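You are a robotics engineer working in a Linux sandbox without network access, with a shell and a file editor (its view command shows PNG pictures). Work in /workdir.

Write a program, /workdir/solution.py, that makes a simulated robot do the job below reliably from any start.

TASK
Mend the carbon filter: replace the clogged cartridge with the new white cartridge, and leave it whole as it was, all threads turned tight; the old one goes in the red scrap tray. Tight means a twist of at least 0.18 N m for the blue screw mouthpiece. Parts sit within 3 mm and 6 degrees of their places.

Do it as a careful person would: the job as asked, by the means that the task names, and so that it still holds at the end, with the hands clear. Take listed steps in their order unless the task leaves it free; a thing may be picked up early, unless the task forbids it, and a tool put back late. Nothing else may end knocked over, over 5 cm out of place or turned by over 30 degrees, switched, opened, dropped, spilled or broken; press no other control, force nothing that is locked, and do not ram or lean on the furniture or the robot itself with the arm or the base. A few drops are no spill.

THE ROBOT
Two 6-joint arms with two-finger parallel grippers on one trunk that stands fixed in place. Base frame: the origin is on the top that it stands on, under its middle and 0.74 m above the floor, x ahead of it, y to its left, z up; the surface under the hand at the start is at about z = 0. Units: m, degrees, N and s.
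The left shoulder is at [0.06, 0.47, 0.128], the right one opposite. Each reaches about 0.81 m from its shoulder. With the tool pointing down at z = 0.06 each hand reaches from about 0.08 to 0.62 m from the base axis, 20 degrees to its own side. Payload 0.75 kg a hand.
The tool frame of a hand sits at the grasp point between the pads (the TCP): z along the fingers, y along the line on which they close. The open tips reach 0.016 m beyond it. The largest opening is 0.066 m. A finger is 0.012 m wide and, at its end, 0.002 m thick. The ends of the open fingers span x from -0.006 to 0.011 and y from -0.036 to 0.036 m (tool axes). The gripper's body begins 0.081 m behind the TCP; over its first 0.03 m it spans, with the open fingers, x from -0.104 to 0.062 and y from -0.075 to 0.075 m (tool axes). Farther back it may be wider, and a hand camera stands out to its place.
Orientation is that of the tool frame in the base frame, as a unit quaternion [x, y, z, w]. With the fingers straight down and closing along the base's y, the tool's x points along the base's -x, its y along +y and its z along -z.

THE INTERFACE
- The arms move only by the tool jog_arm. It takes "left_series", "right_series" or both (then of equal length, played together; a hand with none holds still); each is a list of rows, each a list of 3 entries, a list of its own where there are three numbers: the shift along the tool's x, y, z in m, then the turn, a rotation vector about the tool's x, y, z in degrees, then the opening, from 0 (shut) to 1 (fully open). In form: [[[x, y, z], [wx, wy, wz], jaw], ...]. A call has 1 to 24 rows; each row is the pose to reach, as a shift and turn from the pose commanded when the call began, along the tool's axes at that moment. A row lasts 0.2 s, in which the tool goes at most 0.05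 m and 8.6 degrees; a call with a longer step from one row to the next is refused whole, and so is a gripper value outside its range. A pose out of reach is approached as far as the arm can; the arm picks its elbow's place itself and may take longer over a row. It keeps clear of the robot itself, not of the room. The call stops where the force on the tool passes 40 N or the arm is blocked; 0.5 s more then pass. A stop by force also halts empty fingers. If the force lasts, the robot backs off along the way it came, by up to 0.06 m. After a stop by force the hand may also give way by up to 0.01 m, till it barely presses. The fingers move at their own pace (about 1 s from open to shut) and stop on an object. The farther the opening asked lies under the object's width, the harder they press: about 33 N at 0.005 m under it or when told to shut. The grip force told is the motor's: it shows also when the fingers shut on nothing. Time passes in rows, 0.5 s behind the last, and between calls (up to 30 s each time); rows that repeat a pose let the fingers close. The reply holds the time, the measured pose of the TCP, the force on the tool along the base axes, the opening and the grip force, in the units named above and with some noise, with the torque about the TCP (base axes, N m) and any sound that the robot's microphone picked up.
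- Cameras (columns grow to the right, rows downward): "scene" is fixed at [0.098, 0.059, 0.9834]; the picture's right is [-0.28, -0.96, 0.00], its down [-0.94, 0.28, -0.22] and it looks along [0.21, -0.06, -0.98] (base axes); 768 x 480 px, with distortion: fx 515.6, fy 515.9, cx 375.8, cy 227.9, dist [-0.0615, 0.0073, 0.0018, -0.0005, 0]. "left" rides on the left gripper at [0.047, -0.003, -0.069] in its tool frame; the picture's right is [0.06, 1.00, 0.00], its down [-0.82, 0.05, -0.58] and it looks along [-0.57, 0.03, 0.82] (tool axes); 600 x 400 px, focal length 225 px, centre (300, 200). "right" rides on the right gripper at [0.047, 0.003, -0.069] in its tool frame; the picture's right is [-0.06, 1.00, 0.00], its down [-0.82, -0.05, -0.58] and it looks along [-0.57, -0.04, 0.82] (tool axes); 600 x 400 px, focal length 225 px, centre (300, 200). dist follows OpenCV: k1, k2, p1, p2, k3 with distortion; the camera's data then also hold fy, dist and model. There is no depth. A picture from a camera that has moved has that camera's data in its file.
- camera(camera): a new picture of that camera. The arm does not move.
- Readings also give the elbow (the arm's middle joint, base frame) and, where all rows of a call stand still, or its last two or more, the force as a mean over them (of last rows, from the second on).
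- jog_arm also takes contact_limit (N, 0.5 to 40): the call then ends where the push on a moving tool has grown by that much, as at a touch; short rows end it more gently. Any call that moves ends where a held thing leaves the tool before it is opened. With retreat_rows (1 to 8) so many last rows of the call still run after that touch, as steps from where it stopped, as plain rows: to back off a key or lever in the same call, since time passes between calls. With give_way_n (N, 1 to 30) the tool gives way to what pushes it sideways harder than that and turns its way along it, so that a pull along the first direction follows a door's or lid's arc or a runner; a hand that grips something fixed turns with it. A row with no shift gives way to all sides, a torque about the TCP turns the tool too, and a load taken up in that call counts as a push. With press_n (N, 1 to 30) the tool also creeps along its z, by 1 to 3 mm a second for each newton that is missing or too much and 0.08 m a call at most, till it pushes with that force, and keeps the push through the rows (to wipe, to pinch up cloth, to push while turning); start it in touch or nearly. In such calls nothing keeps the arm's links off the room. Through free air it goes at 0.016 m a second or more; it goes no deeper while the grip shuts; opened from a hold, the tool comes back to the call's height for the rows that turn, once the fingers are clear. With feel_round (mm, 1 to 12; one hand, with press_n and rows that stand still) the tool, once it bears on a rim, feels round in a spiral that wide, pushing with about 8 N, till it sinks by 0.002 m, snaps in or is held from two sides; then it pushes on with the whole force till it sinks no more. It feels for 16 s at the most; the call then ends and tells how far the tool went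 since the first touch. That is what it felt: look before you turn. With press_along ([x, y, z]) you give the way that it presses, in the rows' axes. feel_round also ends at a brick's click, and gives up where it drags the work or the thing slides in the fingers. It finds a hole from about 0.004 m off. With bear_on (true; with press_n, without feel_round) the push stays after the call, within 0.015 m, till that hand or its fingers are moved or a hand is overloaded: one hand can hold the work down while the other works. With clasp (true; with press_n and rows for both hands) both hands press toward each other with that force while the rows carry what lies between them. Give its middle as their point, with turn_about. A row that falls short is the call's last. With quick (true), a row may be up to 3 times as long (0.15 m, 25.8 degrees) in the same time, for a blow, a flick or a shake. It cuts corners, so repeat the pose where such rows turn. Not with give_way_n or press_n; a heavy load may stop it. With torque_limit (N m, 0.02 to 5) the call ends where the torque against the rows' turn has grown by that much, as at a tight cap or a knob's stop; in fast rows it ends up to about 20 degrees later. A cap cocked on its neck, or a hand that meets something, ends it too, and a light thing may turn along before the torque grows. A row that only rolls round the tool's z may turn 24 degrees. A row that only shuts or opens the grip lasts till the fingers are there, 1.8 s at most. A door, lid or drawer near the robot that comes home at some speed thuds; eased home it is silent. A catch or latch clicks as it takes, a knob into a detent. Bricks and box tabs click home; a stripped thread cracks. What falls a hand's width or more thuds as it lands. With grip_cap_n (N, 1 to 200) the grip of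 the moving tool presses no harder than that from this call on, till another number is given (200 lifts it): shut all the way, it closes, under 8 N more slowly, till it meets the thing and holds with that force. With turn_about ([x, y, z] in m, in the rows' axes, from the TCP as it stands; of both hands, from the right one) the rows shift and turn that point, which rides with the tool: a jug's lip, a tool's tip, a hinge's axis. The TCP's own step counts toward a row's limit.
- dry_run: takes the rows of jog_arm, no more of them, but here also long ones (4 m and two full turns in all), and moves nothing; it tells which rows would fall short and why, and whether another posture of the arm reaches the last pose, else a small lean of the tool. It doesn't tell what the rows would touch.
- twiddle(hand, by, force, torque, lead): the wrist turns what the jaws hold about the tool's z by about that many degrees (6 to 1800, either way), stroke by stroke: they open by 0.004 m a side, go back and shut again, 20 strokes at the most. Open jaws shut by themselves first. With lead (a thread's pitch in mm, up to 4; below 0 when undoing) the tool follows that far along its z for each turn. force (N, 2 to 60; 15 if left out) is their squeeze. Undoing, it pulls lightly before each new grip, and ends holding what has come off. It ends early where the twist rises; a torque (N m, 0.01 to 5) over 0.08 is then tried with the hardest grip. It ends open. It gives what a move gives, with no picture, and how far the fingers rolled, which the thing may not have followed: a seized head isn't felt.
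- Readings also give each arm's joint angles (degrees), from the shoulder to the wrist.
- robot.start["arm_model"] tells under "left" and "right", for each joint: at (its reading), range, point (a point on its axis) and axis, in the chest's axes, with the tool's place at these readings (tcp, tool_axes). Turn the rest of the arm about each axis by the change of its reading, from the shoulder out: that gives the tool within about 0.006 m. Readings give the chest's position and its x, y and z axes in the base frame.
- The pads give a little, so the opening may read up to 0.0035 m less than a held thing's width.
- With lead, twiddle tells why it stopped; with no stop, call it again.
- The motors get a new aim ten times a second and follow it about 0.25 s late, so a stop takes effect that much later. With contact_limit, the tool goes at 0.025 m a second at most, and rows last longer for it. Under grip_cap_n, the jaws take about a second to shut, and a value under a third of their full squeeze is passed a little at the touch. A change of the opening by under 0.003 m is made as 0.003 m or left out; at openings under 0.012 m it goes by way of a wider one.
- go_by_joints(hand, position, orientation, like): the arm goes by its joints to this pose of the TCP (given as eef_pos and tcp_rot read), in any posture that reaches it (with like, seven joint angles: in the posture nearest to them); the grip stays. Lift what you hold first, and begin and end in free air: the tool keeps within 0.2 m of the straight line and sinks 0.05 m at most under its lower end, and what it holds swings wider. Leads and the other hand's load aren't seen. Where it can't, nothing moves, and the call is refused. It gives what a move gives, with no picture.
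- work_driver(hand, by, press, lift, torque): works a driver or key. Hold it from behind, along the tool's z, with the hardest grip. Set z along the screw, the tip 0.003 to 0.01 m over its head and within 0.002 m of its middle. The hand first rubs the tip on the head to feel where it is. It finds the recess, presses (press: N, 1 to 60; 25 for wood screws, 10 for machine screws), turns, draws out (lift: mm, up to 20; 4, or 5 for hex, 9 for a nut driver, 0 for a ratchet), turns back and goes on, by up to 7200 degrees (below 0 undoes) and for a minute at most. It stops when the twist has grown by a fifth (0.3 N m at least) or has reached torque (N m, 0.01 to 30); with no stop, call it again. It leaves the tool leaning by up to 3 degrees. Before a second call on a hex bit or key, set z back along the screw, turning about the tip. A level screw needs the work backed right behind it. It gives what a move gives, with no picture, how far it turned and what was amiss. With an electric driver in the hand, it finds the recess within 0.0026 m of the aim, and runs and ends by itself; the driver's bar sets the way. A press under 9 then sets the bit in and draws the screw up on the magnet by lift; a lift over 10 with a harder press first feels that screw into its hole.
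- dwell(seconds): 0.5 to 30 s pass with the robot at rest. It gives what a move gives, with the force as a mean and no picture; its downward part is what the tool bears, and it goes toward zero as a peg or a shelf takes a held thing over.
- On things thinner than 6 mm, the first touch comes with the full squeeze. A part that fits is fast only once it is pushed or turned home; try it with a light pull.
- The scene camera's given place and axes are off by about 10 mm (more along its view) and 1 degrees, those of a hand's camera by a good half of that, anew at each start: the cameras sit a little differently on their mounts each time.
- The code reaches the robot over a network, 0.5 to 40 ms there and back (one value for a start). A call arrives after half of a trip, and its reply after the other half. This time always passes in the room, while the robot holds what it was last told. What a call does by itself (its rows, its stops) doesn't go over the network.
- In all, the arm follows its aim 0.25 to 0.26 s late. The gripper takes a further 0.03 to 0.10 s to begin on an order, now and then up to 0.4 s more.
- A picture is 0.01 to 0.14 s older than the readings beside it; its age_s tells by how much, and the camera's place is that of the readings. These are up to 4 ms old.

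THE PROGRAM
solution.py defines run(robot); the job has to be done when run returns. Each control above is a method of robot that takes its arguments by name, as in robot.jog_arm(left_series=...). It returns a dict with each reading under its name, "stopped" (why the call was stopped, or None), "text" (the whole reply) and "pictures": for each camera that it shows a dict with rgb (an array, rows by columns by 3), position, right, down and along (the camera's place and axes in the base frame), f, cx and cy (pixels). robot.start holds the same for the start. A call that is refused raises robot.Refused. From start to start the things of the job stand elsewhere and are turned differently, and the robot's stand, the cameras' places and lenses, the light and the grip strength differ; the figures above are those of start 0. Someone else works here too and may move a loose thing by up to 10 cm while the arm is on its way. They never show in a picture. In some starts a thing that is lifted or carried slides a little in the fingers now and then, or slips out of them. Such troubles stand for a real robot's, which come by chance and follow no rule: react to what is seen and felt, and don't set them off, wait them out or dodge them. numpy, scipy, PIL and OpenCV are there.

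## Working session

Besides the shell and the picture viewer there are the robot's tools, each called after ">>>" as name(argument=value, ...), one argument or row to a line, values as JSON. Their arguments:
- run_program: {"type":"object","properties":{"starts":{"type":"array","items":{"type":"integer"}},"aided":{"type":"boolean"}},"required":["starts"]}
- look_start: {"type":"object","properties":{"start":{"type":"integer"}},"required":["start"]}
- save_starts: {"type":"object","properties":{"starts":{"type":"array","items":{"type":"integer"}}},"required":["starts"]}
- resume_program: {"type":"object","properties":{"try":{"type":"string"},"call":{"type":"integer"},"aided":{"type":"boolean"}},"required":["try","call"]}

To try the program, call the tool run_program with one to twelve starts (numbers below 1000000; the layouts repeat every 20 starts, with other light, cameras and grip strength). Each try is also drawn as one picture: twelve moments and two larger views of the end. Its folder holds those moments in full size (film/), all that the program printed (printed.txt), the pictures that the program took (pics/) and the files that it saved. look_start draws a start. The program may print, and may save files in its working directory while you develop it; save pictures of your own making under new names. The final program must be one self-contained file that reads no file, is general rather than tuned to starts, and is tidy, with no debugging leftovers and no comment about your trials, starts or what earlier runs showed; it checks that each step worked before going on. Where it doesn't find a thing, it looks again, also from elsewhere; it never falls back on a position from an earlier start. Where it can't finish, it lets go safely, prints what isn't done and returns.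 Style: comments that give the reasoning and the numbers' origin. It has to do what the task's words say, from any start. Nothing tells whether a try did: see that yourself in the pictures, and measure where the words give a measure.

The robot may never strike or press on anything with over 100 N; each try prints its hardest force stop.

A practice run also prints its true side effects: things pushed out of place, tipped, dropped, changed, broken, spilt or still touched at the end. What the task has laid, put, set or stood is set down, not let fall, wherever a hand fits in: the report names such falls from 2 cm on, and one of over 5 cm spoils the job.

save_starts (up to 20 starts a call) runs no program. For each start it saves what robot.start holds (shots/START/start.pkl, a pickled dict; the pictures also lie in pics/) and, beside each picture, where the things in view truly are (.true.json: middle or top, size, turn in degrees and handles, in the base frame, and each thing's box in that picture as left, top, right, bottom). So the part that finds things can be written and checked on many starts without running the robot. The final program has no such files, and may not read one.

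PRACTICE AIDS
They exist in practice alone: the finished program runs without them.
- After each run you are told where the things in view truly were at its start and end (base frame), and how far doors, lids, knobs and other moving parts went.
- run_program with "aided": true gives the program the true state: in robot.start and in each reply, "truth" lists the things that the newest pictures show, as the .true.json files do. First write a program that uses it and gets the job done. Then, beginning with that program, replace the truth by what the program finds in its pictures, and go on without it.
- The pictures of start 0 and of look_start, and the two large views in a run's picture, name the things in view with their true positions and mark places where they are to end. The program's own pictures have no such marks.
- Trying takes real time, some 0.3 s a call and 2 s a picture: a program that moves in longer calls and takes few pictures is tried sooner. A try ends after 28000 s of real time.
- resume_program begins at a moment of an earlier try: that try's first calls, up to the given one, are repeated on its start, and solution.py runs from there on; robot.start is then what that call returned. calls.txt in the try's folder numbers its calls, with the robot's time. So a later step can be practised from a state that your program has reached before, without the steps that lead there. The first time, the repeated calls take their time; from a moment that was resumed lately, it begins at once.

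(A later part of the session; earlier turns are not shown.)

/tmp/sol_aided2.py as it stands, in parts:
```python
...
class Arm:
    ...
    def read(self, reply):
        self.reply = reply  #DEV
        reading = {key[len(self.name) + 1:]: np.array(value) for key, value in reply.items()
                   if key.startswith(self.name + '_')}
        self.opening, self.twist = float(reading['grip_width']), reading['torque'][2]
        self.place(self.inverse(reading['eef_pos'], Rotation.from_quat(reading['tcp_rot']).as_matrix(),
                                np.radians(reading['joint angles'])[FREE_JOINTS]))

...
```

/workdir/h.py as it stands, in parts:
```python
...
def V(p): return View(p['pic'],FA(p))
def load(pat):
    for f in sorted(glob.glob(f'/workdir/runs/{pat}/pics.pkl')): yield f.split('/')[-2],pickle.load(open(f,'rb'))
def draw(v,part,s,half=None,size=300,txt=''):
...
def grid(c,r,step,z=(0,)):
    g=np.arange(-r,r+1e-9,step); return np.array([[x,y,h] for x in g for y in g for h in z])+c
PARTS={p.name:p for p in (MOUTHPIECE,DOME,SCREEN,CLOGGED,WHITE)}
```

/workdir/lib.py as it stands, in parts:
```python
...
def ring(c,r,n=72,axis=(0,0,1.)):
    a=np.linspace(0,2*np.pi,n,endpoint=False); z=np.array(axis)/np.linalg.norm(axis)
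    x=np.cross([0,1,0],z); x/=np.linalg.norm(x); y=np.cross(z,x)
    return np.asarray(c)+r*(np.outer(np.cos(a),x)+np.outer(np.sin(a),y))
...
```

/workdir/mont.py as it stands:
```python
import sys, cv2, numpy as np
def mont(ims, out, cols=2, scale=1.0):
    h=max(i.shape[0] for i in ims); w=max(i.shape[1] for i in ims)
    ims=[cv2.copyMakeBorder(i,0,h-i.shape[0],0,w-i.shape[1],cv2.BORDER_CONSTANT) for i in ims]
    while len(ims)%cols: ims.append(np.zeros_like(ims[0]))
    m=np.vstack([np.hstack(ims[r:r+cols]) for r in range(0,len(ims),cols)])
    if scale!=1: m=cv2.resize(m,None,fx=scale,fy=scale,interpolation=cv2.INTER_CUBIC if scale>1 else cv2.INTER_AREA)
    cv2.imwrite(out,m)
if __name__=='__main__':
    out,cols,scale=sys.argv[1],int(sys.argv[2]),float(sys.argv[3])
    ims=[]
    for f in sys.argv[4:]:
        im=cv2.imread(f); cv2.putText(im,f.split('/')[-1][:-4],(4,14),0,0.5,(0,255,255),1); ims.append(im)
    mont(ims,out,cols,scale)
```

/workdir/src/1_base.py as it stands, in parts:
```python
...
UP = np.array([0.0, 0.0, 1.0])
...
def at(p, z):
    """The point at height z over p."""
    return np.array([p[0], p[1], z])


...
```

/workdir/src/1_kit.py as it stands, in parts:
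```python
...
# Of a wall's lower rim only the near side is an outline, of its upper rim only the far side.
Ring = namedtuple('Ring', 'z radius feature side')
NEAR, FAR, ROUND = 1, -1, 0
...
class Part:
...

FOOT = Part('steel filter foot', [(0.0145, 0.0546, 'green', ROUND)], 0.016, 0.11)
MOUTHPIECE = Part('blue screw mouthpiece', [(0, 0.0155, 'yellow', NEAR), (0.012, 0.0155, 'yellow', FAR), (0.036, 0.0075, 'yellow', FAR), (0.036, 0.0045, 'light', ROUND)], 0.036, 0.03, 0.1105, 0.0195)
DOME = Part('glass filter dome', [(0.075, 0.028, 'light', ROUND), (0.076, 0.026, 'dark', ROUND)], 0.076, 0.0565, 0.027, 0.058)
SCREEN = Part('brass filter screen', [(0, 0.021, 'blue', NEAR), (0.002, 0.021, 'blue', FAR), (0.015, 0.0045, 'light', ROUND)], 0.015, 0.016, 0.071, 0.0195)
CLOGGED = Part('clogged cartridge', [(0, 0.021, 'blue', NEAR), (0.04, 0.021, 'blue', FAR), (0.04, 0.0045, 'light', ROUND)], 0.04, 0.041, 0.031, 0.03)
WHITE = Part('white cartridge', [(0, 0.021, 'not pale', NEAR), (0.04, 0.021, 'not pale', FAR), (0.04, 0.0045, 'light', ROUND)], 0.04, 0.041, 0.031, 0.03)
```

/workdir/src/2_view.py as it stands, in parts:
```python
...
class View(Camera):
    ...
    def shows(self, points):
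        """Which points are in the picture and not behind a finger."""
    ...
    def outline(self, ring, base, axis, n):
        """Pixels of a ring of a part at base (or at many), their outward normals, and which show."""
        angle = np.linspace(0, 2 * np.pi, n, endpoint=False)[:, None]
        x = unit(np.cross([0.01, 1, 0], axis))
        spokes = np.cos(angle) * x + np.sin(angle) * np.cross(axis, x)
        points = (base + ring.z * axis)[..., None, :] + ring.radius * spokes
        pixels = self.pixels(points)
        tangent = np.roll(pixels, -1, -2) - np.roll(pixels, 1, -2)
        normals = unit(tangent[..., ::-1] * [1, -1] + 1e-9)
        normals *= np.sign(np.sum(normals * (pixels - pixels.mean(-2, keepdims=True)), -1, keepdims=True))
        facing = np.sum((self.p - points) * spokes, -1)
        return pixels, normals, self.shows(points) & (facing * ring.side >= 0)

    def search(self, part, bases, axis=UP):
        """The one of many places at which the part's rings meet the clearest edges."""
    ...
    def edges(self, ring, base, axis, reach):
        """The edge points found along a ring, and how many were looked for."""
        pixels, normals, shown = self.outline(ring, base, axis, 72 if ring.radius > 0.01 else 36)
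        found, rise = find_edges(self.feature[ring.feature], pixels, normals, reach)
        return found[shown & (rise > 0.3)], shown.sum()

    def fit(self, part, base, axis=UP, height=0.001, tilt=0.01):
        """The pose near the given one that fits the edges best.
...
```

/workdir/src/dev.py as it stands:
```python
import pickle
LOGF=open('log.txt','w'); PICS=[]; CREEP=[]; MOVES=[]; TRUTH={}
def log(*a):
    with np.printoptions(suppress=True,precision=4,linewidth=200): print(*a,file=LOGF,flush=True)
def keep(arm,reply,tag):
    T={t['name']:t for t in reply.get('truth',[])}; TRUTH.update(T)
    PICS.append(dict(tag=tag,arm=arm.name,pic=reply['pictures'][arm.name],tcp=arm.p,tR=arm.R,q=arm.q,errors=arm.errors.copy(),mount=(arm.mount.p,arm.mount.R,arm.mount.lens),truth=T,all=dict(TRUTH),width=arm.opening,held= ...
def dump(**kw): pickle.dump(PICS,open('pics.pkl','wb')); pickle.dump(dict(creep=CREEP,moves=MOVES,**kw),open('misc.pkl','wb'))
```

View /workdir/v/m.png

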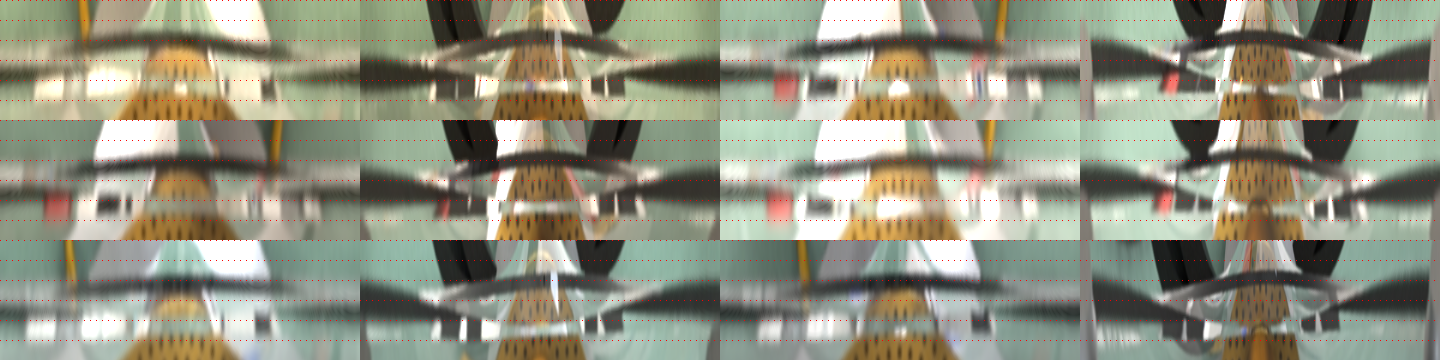

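```bash
cd /workdir && python3 - <<'E'
s=open('src/2_view.py').read()
s=s.replace("""        facing = np.sum((self.p - points) * spokes, -1)
        return pixels, normals, self.shows(points) & (facing * ring.side >= 0)""","""        facing = np.sum((self.p - points) * (spokes + ring.slope * axis), -1)
        return pixels, normals, self.shows(points) & (facing * ring.side >= 0)""")
open('src/2_view.py','w').write(s)
s=open('src/1_kit.py').read()
s=s.replace("'z radius feature side')","'z radius feature side slope', defaults=[0])")
i=s.index("FOOT = ")
s=s[:i]+'''FOOT = Part('steel filter foot', [(0.0145, 0.0546, 'green', ROUND)], 0.016, 0.11)
MOUTHPIECE = Part('blue screw mouthpiece', [(0.0005, 0.0158, 'yellow', NEAR), (0.016, 0.016, 'yellow', FAR), (0.036, 0.0084, 'yellow', FAR), (0.0362, 0.0046, 'light', ROUND)], 0.036, 0.03, 0.1105, 0.0195)
DOME = Part('glass filter dome', [(0.0723, 0.028, 'light', NEAR, 0.35), (0.0723, 0.0266, 'dark', NEAR, 0.35), (0.076, 0.0244, 'light', FAR, 0.35), (0.0736, 0.0243, 'dark', FAR, 0.35)], 0.076, 0.0565, 0.027, 0.058)
SCREEN = Part('brass filter screen', [(0.0003, 0.0212, 'blue', NEAR), (0.002, 0.0213, 'blue', FAR), (0.0152, 0.0044, 'light', ROUND)], 0.015, 0.016, 0.071, 0.0195)
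CLOGGED = Part('clogged cartridge', [(0.0004, 0.0206, 'blue', NEAR), (0.04, 0.0209, 'blue', FAR), (0.039, 0.0044, 'light', ROUND)], 0.04, 0.041, 0.031, 0.03)
WHITE = Part('white cartridge', [(0.0007, 0.0213, 'not pale', NEAR), (0.0397, 0.0213, 'not pale', FAR), (0.0385, 0.0044, 'light', ROUND)], 0.04, 0.041, 0.031, 0.03)


'''
open('src/1_kit.py','w').write(s)
E
sed -i '/^DOME.rings=/d' t9.py && python3 t9.py 2>&1 | grep -v ^foot
cat > t11.py <<'E'
from h import *
import collections
R=collections.defaultdict(list); ims=[]
for run,P in list(load('019_start2[3468]'))+list(load('019_start3*'))+list(load('016_start[368]'))+list(load('015*')):
    ref=None
    for i,p in enumerate(P):
        n,_,tag=p['tag'].rpartition(' ')
        if n in PARTS and tag in('held','up','over','low','aim','in'):
            part=PARTS[n]; v=V(p); tp,tR=v.tool
            if tag=='held': a0=tR.T@UP
            a=tR@a0; g=np.array([tR[:,0]*x+a*z for x in np.arange(-.006,.0061,.001) for z in np.arange(-.006,.0061,.001)])
            s=v.fit(part,v.search(part,tp-a*part.grasp+g,a),a,height=.01,tilt=3)
            hole=s.base+s.axis*(.076 if part is DOME else 0); loc=tR.T@(hole-tp)*1000; til=np.degrees(tR.T@(s.axis-a))[:2]
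            if tag=='held': ref=(loc,til)
            R[n,tag].append(np.r_[s.quality,loc-ref[0],til-ref[1],loc[1],til])
            if tag in('aim','in'):
                f=v.fit(FOOT,v.search(FOOT,grid(at(tp,.011),.008,.001)))
                R[n,tag+' foot'].append(np.r_[f.quality,len(f.edges[0]),tR.T@at(hole-f.base,0)*1000,(s.base[2]-part.seat)*1000])
                if tag=='aim' and run in('019_start28','019_start30'): ims+=[draw(v,part,s,txt=tag,size=360),draw(v,FOOT,f,txt=tag,size=360)]
for k,r in sorted(R.items()):
    r=np.array(r); print(k[0][:9],k[1].ljust(8),len(r),'qmin %.2f'%r[:,0].min(),'med',np.median(r,0),'sd',1.48*np.median(np.abs(r-np.median(r,0)),0)[1:])
mont(ims,'v/m.png',4)
E
python3 t11.py
```

```text
51 q [0.88 0.91 0.96] dz [array([-0.4,  0.3,  0.7]), array([-0.6,  0.1,  0.5])]
  vs foot ('hover', 'done') [ 0.17 -0.19 -0.  ] [0.44 0.31 0.01]
  vs foot ('around', 'on') [ 0.33 -0.26 -0.  ] [0.8  0.43 0.  ]
    [[72.14, 28.25], [72.12, 26.78], [75.85, 24.34], [73.43, 24.25]]
51 q [0.87 0.91 0.97] dz [array([-0.7, -0.1,  0.4]), array([-0.6,  0.1,  0.6])]
  vs foot ('hover', 'done') [-0.17 -0.18  0.  ] [0.44 0.31 0.01]
  vs foot ('around', 'on') [ 0.06 -0.26 -0.  ] [0.8  0.41 0.  ]
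    [[72.37, 28.15], [72.38, 26.69], [76.09, 24.24], [73.62, 24.19]]
51 q [0.87 0.91 0.97] dz [array([-0.6,  0.1,  0.5]), array([-0.6,  0.1,  0.5])]
  vs foot ('hover', 'done') [-0.01 -0.19  0.  ] [0.44 0.31 0.01]
  vs foot ('around', 'on') [ 0.22 -0.26 -0.  ] [0.8  0.42 0.  ]
    [[72.17, 28.25], [72.14, 26.78], [75.87, 24.33], [73.46, 24.24]]
51 q [0.87 0.91 0.97] dz [array([-0.7, -0.1,  0.4]), array([-0.6,  0.1,  0.6])]
  vs foot ('hover', 'done') [-0.17 -0.18  0.  ] [0.44 0.32 0.01]
  vs foot ('around', 'on') [ 0.06 -0.26 -0.  ] [0.8  0.41 0.  ]
blue scre aim      10 qmin 0.77 med [ 0.82  0.13 -0.03  0.3  -0.57  0.04 -0.03 -0.4  -0.08] sd [0.48 0.06 0.37 0.46 0.18 0.72 0.5  0.17]
blue scre aim foot 10 qmin 0.60 med [ 0.68 45.   -0.13 -0.21  0.   11.26] sd [1.48 1.18 0.6  0.   0.43]
blue scre held     22 qmin 0.73 med [ 0.82  0.    0.    0.    0.    0.   -0.18 -0.06 -0.12] sd [0.   0.   0.   0.   0.   0.55 0.39 0.2 ]
blue scre in       13 qmin 0.78 med [ 0.81  0.32 -0.04  0.02 -0.98  0.1   0.1  -0.78 -0.15] sd [0.31 0.05 0.2  0.09 0.18 0.6  0.36 0.13]
blue scre in foot  13 qmin 0.59 med [ 0.67 44.   -0.19  0.01  0.    4.67] sd [5.92 1.24 0.27 0.02 2.63]
blue scre low      12 qmin 0.75 med [ 0.83 -0.02  0.01 -0.18  0.28  0.   -0.23  0.1  -0.06] sd [0.23 0.08 0.2  0.25 0.2  0.49 0.15 0.3 ]
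blue scre over     12 qmin 0.73 med [ 0.81 -0.43  0.06  0.29  0.31 -0.1  -0.26  0.14 -0.13] sd [0.21 0.1  0.23 0.14 0.14 0.49 0.35 0.18]
blue scre up       22 qmin 0.71 med [ 0.82 -0.1   0.02  0.13  0.03 -0.03 -0.15 -0.05 -0.14] sd [0.14 0.05 0.1  0.21 0.05 0.53 0.45 0.2 ]
brass fil aim      11 qmin 0.60 med [ 0.78 -0.65  0.03  1.07 -1.81 -0.37 -0.19 -1.6  -0.41] sd [0.31 0.15 0.37 0.35 1.09 0.52 0.53 0.95]
brass fil aim foot 11 qmin 0.65 med [ 0.7  44.   -1.02 -0.1   0.   50.1 ] sd [2.96 1.38 0.89 0.01 0.93]
brass fil held     24 qmin 0.31 med [ 0.78  0.    0.    0.    0.    0.    0.03  0.24 -0.07] sd [0.   0.   0.   0.   0.   0.7  0.44 0.85]
brass fil in       11 qmin 0.49 med [ 0.63 -0.6  -0.03  1.34 -0.09 -0.26  0.11  0.16 -0.46] sd [0.6  0.24 0.87 0.95 0.75 0.55 0.87 1.15]
brass fil in foot  11 qmin 0.64 med [ 0.77 39.   -0.73 -0.03 -0.   -1.03] sd [2.96 1.05 0.36 0.01 0.87]
brass fil low      12 qmin 0.80 med [ 0.88  1.21 -0.12 -2.29 -0.12  0.78 -0.18 -0.01  0.23] sd [0.68 0.32 1.24 1.27 1.11 0.62 0.51 0.52]
brass fil over     12 qmin 0.22 med [ 0.7   0.52 -0.17 -1.69 -2.12  0.75 -0.11 -1.47  0.38] sd [0.6  0.33 1.01 1.39 1.36 0.54 1.05 1.39]
brass fil up       24 qmin 0.33 med [ 0.77 -0.02  0.    0.15 -0.44  0.57 -0.   -0.85 -0.21] sd [0.3  0.11 0.45 0.9  1.25 0.68 1.54 1.25]
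clogged c held     18 qmin 0.52 med [ 0.63  0.    0.    0.    0.    0.   -0.33 -0.04  0.19] sd [0.   0.   0.   0.   0.   0.48 0.98 0.38]
clogged c low      18 qmin 0.41 med [ 0.61  1.17 -0.96 -1.35 -0.38  0.75 -0.9  -0.44  1.09] sd [1.58 1.3  0.43 1.56 1.87 1.25 0.83 1.59]
clogged c over     18 qmin 0.61 med [ 0.69  1.13  0.33 -0.48 -1.05 -0.55  0.01 -0.88 -0.29] sd [1.51 0.29 0.88 1.39 0.27 0.65 0.72 0.48]
clogged c up       18 qmin 0.80 med [ 0.87 -0.42  0.04  0.58  0.   -0.09 -0.2   0.09  0.02] sd [0.62 0.19 0.6  0.57 0.34 0.68 0.23 0.15]
glass fil aim      10 qmin 0.90 med [ 0.94 -0.04 -0.    0.02  0.06 -0.05  0.08  0.19 -0.04] sd [0.04 0.04 0.03 0.1  0.08 0.87 0.2  0.16]
glass fil aim foot 10 qmin 0.62 med [ 0.75 54.   -0.03 -0.3   0.   93.07] sd [5.92 1.36 0.73 0.01 2.1 ]
glass fil held     23 qmin 0.60 med [ 0.91  0.    0.    0.    0.    0.   -0.11  0.25  0.09] sd [0.   0.   0.   0.   0.   0.68 0.19 0.26]
glass fil in       10 qmin 0.87 med [ 0.92 -0.06 -0.05 -0.06  0.07 -0.13 -0.08  0.19 -0.05] sd [0.13 0.1  0.06 0.15 0.28 0.82 0.27 0.32]
glass fil in foot  10 qmin 0.43 med [ 0.57 34.5   0.23 -0.21  0.    0.39] sd [3.7  0.89 0.38 0.   0.28]
glass fil low      12 qmin 0.89 med [ 0.93 -0.02  0.    0.02 -0.12 -0.04 -0.27  0.28  0.07] sd [0.02 0.02 0.03 0.06 0.07 0.35 0.18 0.09]
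glass fil over     12 qmin 0.91 med [ 0.94 -0.01  0.01 -0.01 -0.07  0.08 -0.26  0.28  0.13] sd [0.02 0.02 0.04 0.08 0.05 0.33 0.18 0.13]
glass fil up       23 qmin 0.90 med [ 0.94 -0.    0.01 -0.01 -0.01 -0.01 -0.11  0.27  0.04] sd [0.01 0.02 0.03 0.12 0.06 0.69 0.19 0.15]
white car aim      13 qmin 0.45 med [ 0.69  0.07 -0.01  0.11 -0.21  0.09 -0.42 -0.    0.08] sd [0.18 0.13 0.2  0.1  0.3  0.51 0.3  0.34]
white car aim foot 13 qmin 0.54 med [ 0.64 45.   -1.2  -0.56  0.   90.36] sd [4.44 2.54 0.72 0.02 1.02]
white car held     19 qmin 0.36 med [ 0.94  0.    0.    0.    0.    0.   -0.38  0.18 -0.04] sd [0.   0.   0.   0.   0.   0.46 0.33 0.18]
white car in       11 qmin 0.29 med [ 0.54  0.07  0.01  0.03  1.29  0.4  -0.15  1.27  0.06] sd [0.57 0.32 0.4  0.58 0.75 0.39 0.88 0.61]
white car in foot  11 qmin 0.48 med [ 0.53 28.    1.34 -0.07  0.    0.61] sd [5.92 2.34 0.39 0.   0.78]
white car low      6 qmin 0.92 med [ 0.96  0.44  0.09 -0.18 -0.31 -0.09 -0.33 -0.15 -0.12] sd [0.   0.04 0.09 0.12 0.09 0.41 0.36 0.11]
white car over     6 qmin 0.88 med [ 0.9   0.42  0.11 -0.18 -0.31 -0.14 -0.32 -0.16 -0.15] sd [0.04 0.05 0.1  0.13 0.15 0.39 0.39 0.06]
white car up       19 qmin 0.69 med [ 0.91  0.27  0.05 -0.14 -0.24 -0.02 -0.36 -0.16 -0.01] sd [0.13 0.09 0.09 0.09 0.11 0.47 0.37 0.23]
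```

View /workdir/v/m.png

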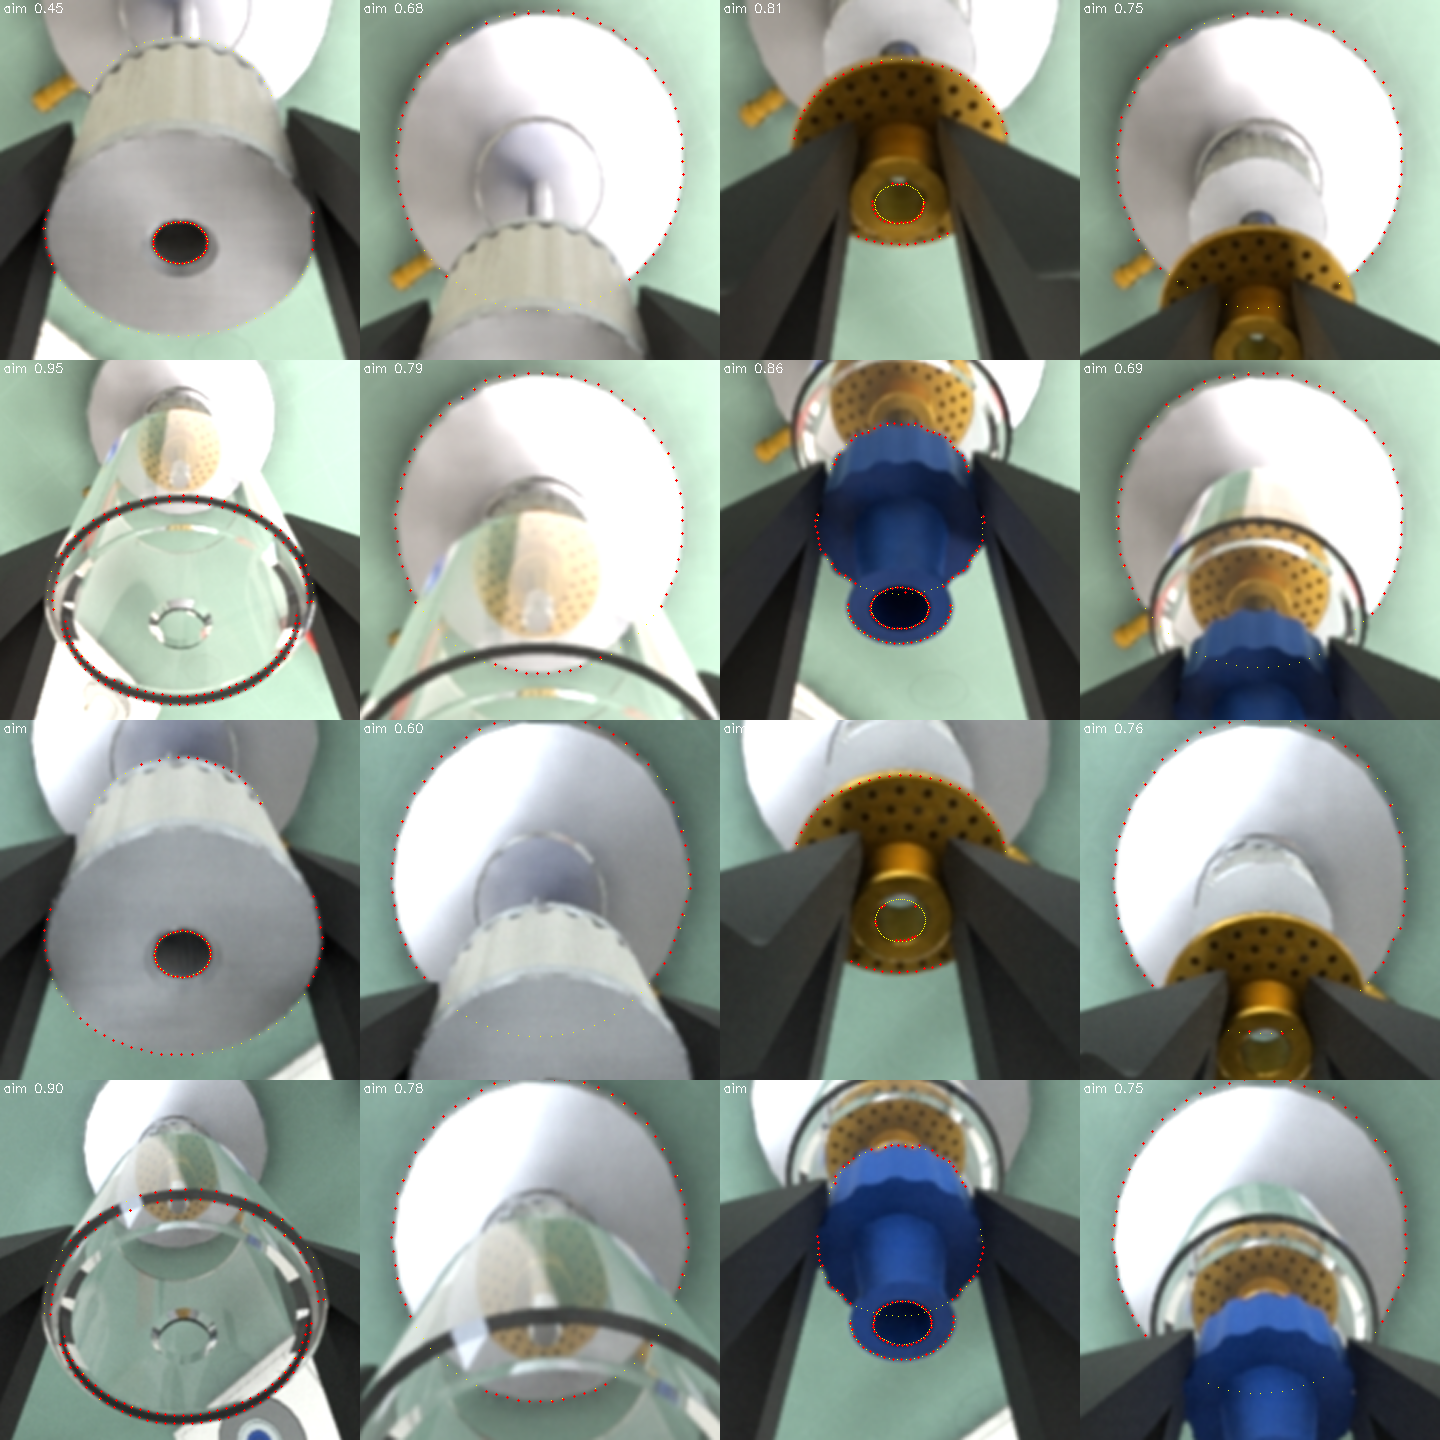

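```bash
cd /workdir && ls && wc -l src/* && cat build.py && cat src/1_base.py src/1_kit.py
```

```text
ana1.pkl
ana1.py
ana2.py
ana3.py
ana4.pkl
ana4.py
ana5.py
base.py
build.py
exp.py
h.py
kin.py
lib.py
log.txt
mont.py
old_2_view.py
old_3_arm.py
pics
plot.py
runs
shots
show.py
solution.py
src
start0
t1.py
t10.py
t11.py
t2.py
t3.py
t4.py
t5.py
t6.py
t7.py
t8.py
t9.py
v
vis.py
   46 src/1_base.py
   25 src/1_kit.py
  173 src/2_view.py
  210 src/3_arm.py
  136 src/aided.py
  137 src/aided2.py
   10 src/dev.py
   12 src/ident.py
   17 src/probe.py
  766 total
import sys,glob,re
final='final' in sys.argv
files=sorted(glob.glob('/workdir/src/[0-9]_*.py'))
extra=[a for a in sys.argv[1:] if a.endswith('.py')]
if extra: files=[f for f in files if int(f.split('/')[-1][0])<=int(sys.argv[1])]+extra
txt=''
for f in files:
    txt+=open(f).read()
    if f.endswith('1_base.py') and not final: txt+=open('/workdir/src/dev.py').read()
if final: txt=''.join(l for l in txt.splitlines(True) if '#DEV' not in l)
open('/workdir/solution.py','w').write(txt.rstrip()+'\n')
from collections import namedtuple

import cv2
import numpy as np
from scipy.optimize import least_squares
from scipy.spatial.transform import Rotation

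UP = np.array([0.0, 0.0, 1.0])


class Trouble(Exception):
    """A step has failed for good."""


class Retry(Trouble):
    """A step has failed in a way that looking again and starting it anew can mend."""


def turn(vector):
    """Rotation matrix of a rotation vector in radians."""
    return cv2.Rodrigues(np.asarray(vector, float))[0]


def turn_vector(matrix):
    return Rotation.from_matrix(matrix).as_rotvec()


def unit(v):
    return v / np.linalg.norm(v, axis=-1, keepdims=True)


def at(p, z):
    """The point at height z over p."""
    return np.array([p[0], p[1], z])


def apart(a, b):
    """Distance seen from above."""
    return np.linalg.norm((np.asarray(a) - b)[..., :2], axis=-1)


def soft(residuals):
    """Residuals whose squares grow only like a logarithm, so that stray edges count little."""
    return np.sign(residuals) * np.sqrt(np.log1p(residuals ** 2))


# ---------------------------------------------------------------- the kit

# A circle on a part, z above its bottom, across which a feature of the picture rises outward.
# Of a wall's lower rim only the near side is an outline, of its upper rim only the far side.
Ring = namedtuple('Ring', 'z radius feature side slope', defaults=[0])
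NEAR, FAR, ROUND = 1, -1, 0
# Where a part was seen: the middle of its bottom, its axis, the share of its rings that was
# found, and the edge points on each.
Sighting = namedtuple('Sighting', 'base axis quality edges')


class Part:
    def __init__(self, name, rings, height, width, seat=0, grasp=0):
        self.name, self.rings = name, [Ring(*ring) for ring in rings]
        self.height, self.width, self.seat, self.grasp = height, width, seat, grasp


FOOT = Part('steel filter foot', [(0.0145, 0.0546, 'green', ROUND)], 0.016, 0.11)
MOUTHPIECE = Part('blue screw mouthpiece', [(0.0005, 0.0158, 'yellow', NEAR), (0.016, 0.016, 'yellow', FAR), (0.036, 0.0084, 'yellow', FAR), (0.0362, 0.0046, 'light', ROUND)], 0.036, 0.03, 0.1105, 0.0195)
DOME = Part('glass filter dome', [(0.0723, 0.028, 'light', NEAR, 0.35), (0.0723, 0.0266, 'dark', NEAR, 0.35), (0.076, 0.0244, 'light', FAR, 0.35), (0.0736, 0.0243, 'dark', FAR, 0.35)], 0.076, 0.0565, 0.027, 0.058)
SCREEN = Part('brass filter screen', [(0.0003, 0.0212, 'blue', NEAR), (0.002, 0.0213, 'blue', FAR), (0.0152, 0.0044, 'light', ROUND)], 0.015, 0.016, 0.071, 0.0195)
CLOGGED = Part('clogged cartridge', [(0.0004, 0.0206, 'blue', NEAR), (0.04, 0.0209, 'blue', FAR), (0.039, 0.0044, 'light', ROUND)], 0.04, 0.041, 0.031, 0.03)
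WHITE = Part('white cartridge', [(0.0007, 0.0213, 'not pale', NEAR), (0.0397, 0.0213, 'not pale', FAR), (0.0385, 0.0044, 'light', ROUND)], 0.04, 0.041, 0.031, 0.03)
```

```bash
cd /workdir && cat src/2_view.py
```

```text
# ---------------------------------------------------------------- pictures

# Three edges of the open finger on the tool's +y side as the hand camera sees them (tool
# frame, measured by triangulation), and their mirror images for the other finger.
FINGER_EDGES = np.array([[[17.96, 53.37, -30], [8.27, 34.68, 16]],
                         [[8.27, 33, 16], [-1.48, 33, 16]],
                         [[-1.48, 33, 16], [-19.03, 37.69, -35]]]) / 1000
FINGER_EDGES = np.r_[FINGER_EDGES, FINGER_EDGES[:, ::-1] * [1, -1, 1]]
FULL_OPENING = 0.066


class Camera:
    """A pinhole camera at p with the axes (right, down, along) in the columns of R."""

    def __init__(self, p, R, lens):
        self.p, self.R, self.lens = p, R, lens
        self.f, self.centre = lens[0], np.array(lens[1:]) - 0.5

    def pixels(self, points):
        local = (points - self.p) @ self.R
        return self.centre + self.f * local[..., :2] / np.maximum(local[..., 2:], 1e-3)

    def on_plane(self, pixels, origin, normal=UP):
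        flat = (np.asarray(pixels) - self.centre) / self.f
        rays = np.concatenate([flat, np.ones_like(flat[..., :1])], -1) @ self.R.T
        return self.p + rays * ((origin - self.p) @ normal / (rays @ normal))[..., None]

    def off_circle(self, pixels, centre, radius, normal=UP):
        """How many pixels each edge point lies outside the circle."""
        nudged = pixels + np.array([[[0, 0]], [[0.1, 0]], [[0, 0.1]]])
        r = np.linalg.norm(self.on_plane(nudged, centre, normal) - centre, axis=-1)
        return 0.1 * (r[0] - radius) / np.hypot(r[1] - r[0], r[2] - r[0])

    def finger_lines(self, opening=FULL_OPENING):
        """Ends and outward normals of the finger edges, for a camera in the tool frame."""
        inward = np.sign(FINGER_EDGES) * [0, (FULL_OPENING - opening) / 2, 0]
        ends = self.pixels(FINGER_EDGES - inward)
        return ends, unit((ends[:, 1] - ends[:, 0])[:, ::-1] * [-1, 1])


def sample(image, pixels):
    """Bilinear values of an image at an array of pixel positions."""
    flat = np.asarray(pixels, np.float32).reshape(-1, pixels.shape[-2], 2)
    parts = [cv2.remap(image, flat[i:i + 30000], None, cv2.INTER_LINEAR,
                       borderMode=cv2.BORDER_REPLICATE) for i in range(0, len(flat), 30000)]
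    return np.concatenate(parts).reshape(pixels.shape[:-1] + image.shape[2:])


def find_edges(image, pixels, normals, reach):
    """The steepest rise of the image along each normal: its place and its height."""
    steps = np.arange(-reach - 1, reach + 1.01, 0.5)
    lines = pixels[:, None] + steps[:, None] * normals[:, None]
    sideways = normals[:, None, ::-1] * [-1, 1]
    profile = sum(sample(image, lines + k * sideways) for k in (-1, 0, 1)) / 3
    rise = profile[:, 4:] - profile[:, :-4]
    best = np.clip(rise.argmax(1), 1, rise.shape[1] - 2)
    a, b, c = (rise[np.arange(len(best)), best + k] for k in (-1, 0, 1))
    offset = steps[best + 2] + 0.5 * np.clip((a - c) / np.minimum(2 * (a - 2 * b + c), -1e-9), -1, 1)
    return pixels + offset[:, None] * normals, np.where((b >= a) & (b >= c), b, 0)


def fit_mount(picture, given):
    """Where the camera truly sits on the hand, from the outline of the open fingers.

    Returns the camera in the tool frame and the share of the outline that fits."""
    light = np.log(cv2.GaussianBlur(picture['rgb'].sum(2, dtype=np.float32), (0, 0), 0.7) + 30)
    share = np.linspace(0.1, 0.9, 12)[:, None]
    points = (FINGER_EDGES[:, :1] * (1 - share) + FINGER_EDGES[:, 1:] * share).reshape(-1, 3)
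    normals = given.finger_lines()[1].repeat(len(share), 0)

    def camera(x):
        return Camera(given.p + x[:3] / 1000, turn(np.radians(x[3:])) @ given.R, given.lens)

    def misfit(x):
        return np.sum((edges - camera(x).pixels(points)) * normals, 1)[rise > 0.1]

    # The mount is off by some 5 mm and half a degree, so 14 mm each way covers it.
    shifts = np.mgrid[-14:15, -14:15, -14:15].reshape(3, -1).T
    pixels = given.pixels(points - shifts[:, None] / 1000)
    contrast = sample(light, pixels + 3 * normals) - sample(light, pixels - 3 * normals)
    x = np.r_[shifts[np.clip(contrast, -0.12, 0.4).sum(1).argmax()], 0.0, 0.0, 0.0]
    for reach in (6, 3, 2):
        edges, rise = find_edges(light, camera(x).pixels(points), normals, reach)
        x = least_squares(lambda x: np.r_[soft(misfit(x) / 0.5), x[:3] / 5, x[3:] / 0.4], x).x
    return camera(x), np.sum(np.abs(misfit(x)) < 0.7) / len(points)


class View(Camera):
    """A picture of a hand camera, placed in the base frame."""

    def __init__(self, picture, arm):
        self.arm, self.q, self.opening = arm, arm.q, arm.opening
        self.place()
        self.fingers = arm.mount.finger_lines(arm.opening)
        self.rgb = cv2.GaussianBlur(picture['rgb'].astype(np.float32), (0, 0), 0.7)
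        r, g, b = cv2.split(self.rgb)
        total = r + g + b + 30
        # Ratios and logarithms don't depend on the light. Each is scaled so that it rises by
        # about 1 across a clear edge.
        self.feature = {'green': 20 * (g - r) / total, 'blue': 5 * (b - r) / total,
                        'yellow': 5 * (r - b) / total, 'light': 2.5 * np.log(total),
                        'dark': -2.5 * np.log(total),
                        'not pale': 10 * (g - r) / total - 1.5 * np.log(total)}

    def place(self):
        mount = self.arm.mount
        p, R = self.tool = self.arm.true_pose(self.q, self.arm.errors)
        super().__init__(p + R @ mount.p, R @ mount.R, mount.lens)

    def shows(self, points):
        """Which points are in the picture and not behind a finger."""
        pixels = self.pixels(points)
        ends, normals = self.fingers
        within = pixels @ normals.T - np.sum(ends[:, 0] * normals, 1) < 3
        behind = within[..., :3].all(-1) | within[..., 3:].all(-1)
        between = np.abs((points - self.tool[0]) @ self.tool[1][:, 1]) < self.opening / 2 + 0.002
        framed = ((pixels > 4) & (pixels < np.array(self.rgb.shape[1::-1]) - 5)).all(-1)
        return framed & (between | ~behind)

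    def outline(self, ring, base, axis, n):
        """Pixels of a ring of a part at base (or at many), their outward normals, and which show."""
        angle = np.linspace(0, 2 * np.pi, n, endpoint=False)[:, None]
        x = unit(np.cross([0.01, 1, 0], axis))
        spokes = np.cos(angle) * x + np.sin(angle) * np.cross(axis, x)
        points = (base + ring.z * axis)[..., None, :] + ring.radius * spokes
        pixels = self.pixels(points)
        tangent = np.roll(pixels, -1, -2) - np.roll(pixels, 1, -2)
        normals = unit(tangent[..., ::-1] * [1, -1] + 1e-9)
        normals *= np.sign(np.sum(normals * (pixels - pixels.mean(-2, keepdims=True)), -1, keepdims=True))
        facing = np.sum((self.p - points) * (spokes + ring.slope * axis), -1)
        return pixels, normals, self.shows(points) & (facing * ring.side >= 0)

    def search(self, part, bases, axis=UP):
        """The one of many places at which the part's rings meet the clearest edges."""
        total, count = 0, 0
        for ring in part.rings:
            pixels, normals, shown = self.outline(ring, bases, axis, 24)
            image = self.feature[ring.feature]
            rise = sample(image, pixels + 1.5 * normals) - sample(image, pixels - 1.5 * normals)
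            total, count = total + np.sum(np.clip(rise, -0.3, 1) * shown, -1), count + shown.sum(-1)
        # The added count keeps a place of which little shows from winning.
        return bases[np.argmax(total / (count + 8))]

    def edges(self, ring, base, axis, reach):
        """The edge points found along a ring, and how many were looked for."""
        pixels, normals, shown = self.outline(ring, base, axis, 72 if ring.radius > 0.01 else 36)
        found, rise = find_edges(self.feature[ring.feature], pixels, normals, reach)
        return found[shown & (rise > 0.3)], shown.sum()

    def fit(self, part, base, axis=UP, height=0.001, tilt=0.01):
        """The pose near the given one that fits the edges best.

        height (m) and tilt (degrees) tell how far these may be off."""
        scale = np.r_[0.01, 0.01, height, np.radians([tilt, tilt])]

        def pose(x):
            return base + (x * scale)[:3], turn(np.r_[(x * scale)[3:], 0]) @ axis

        def misfits(x):
            p, a = pose(x)
            return [self.off_circle(points, p + ring.z * a, ring.radius, a)
                    for ring, (points, _) in zip(part.rings, found)]

        x = np.zeros(5)
        for reach in (4, 3, 2):
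            found = [self.edges(ring, *pose(x), reach) for ring in part.rings]
            x = least_squares(lambda x: np.r_[x, 0.7 * soft(np.concatenate(misfits(x)) / 0.6)], x,
                              max_nfev=10).x
        inliers = [points[np.abs(off) < 1.2] for (points, _), off in zip(found, misfits(x))]
        looked_for = max(30, sum(n for _, n in found))
        return Sighting(*pose(x), sum(map(len, inliers)) / looked_for, inliers)
```

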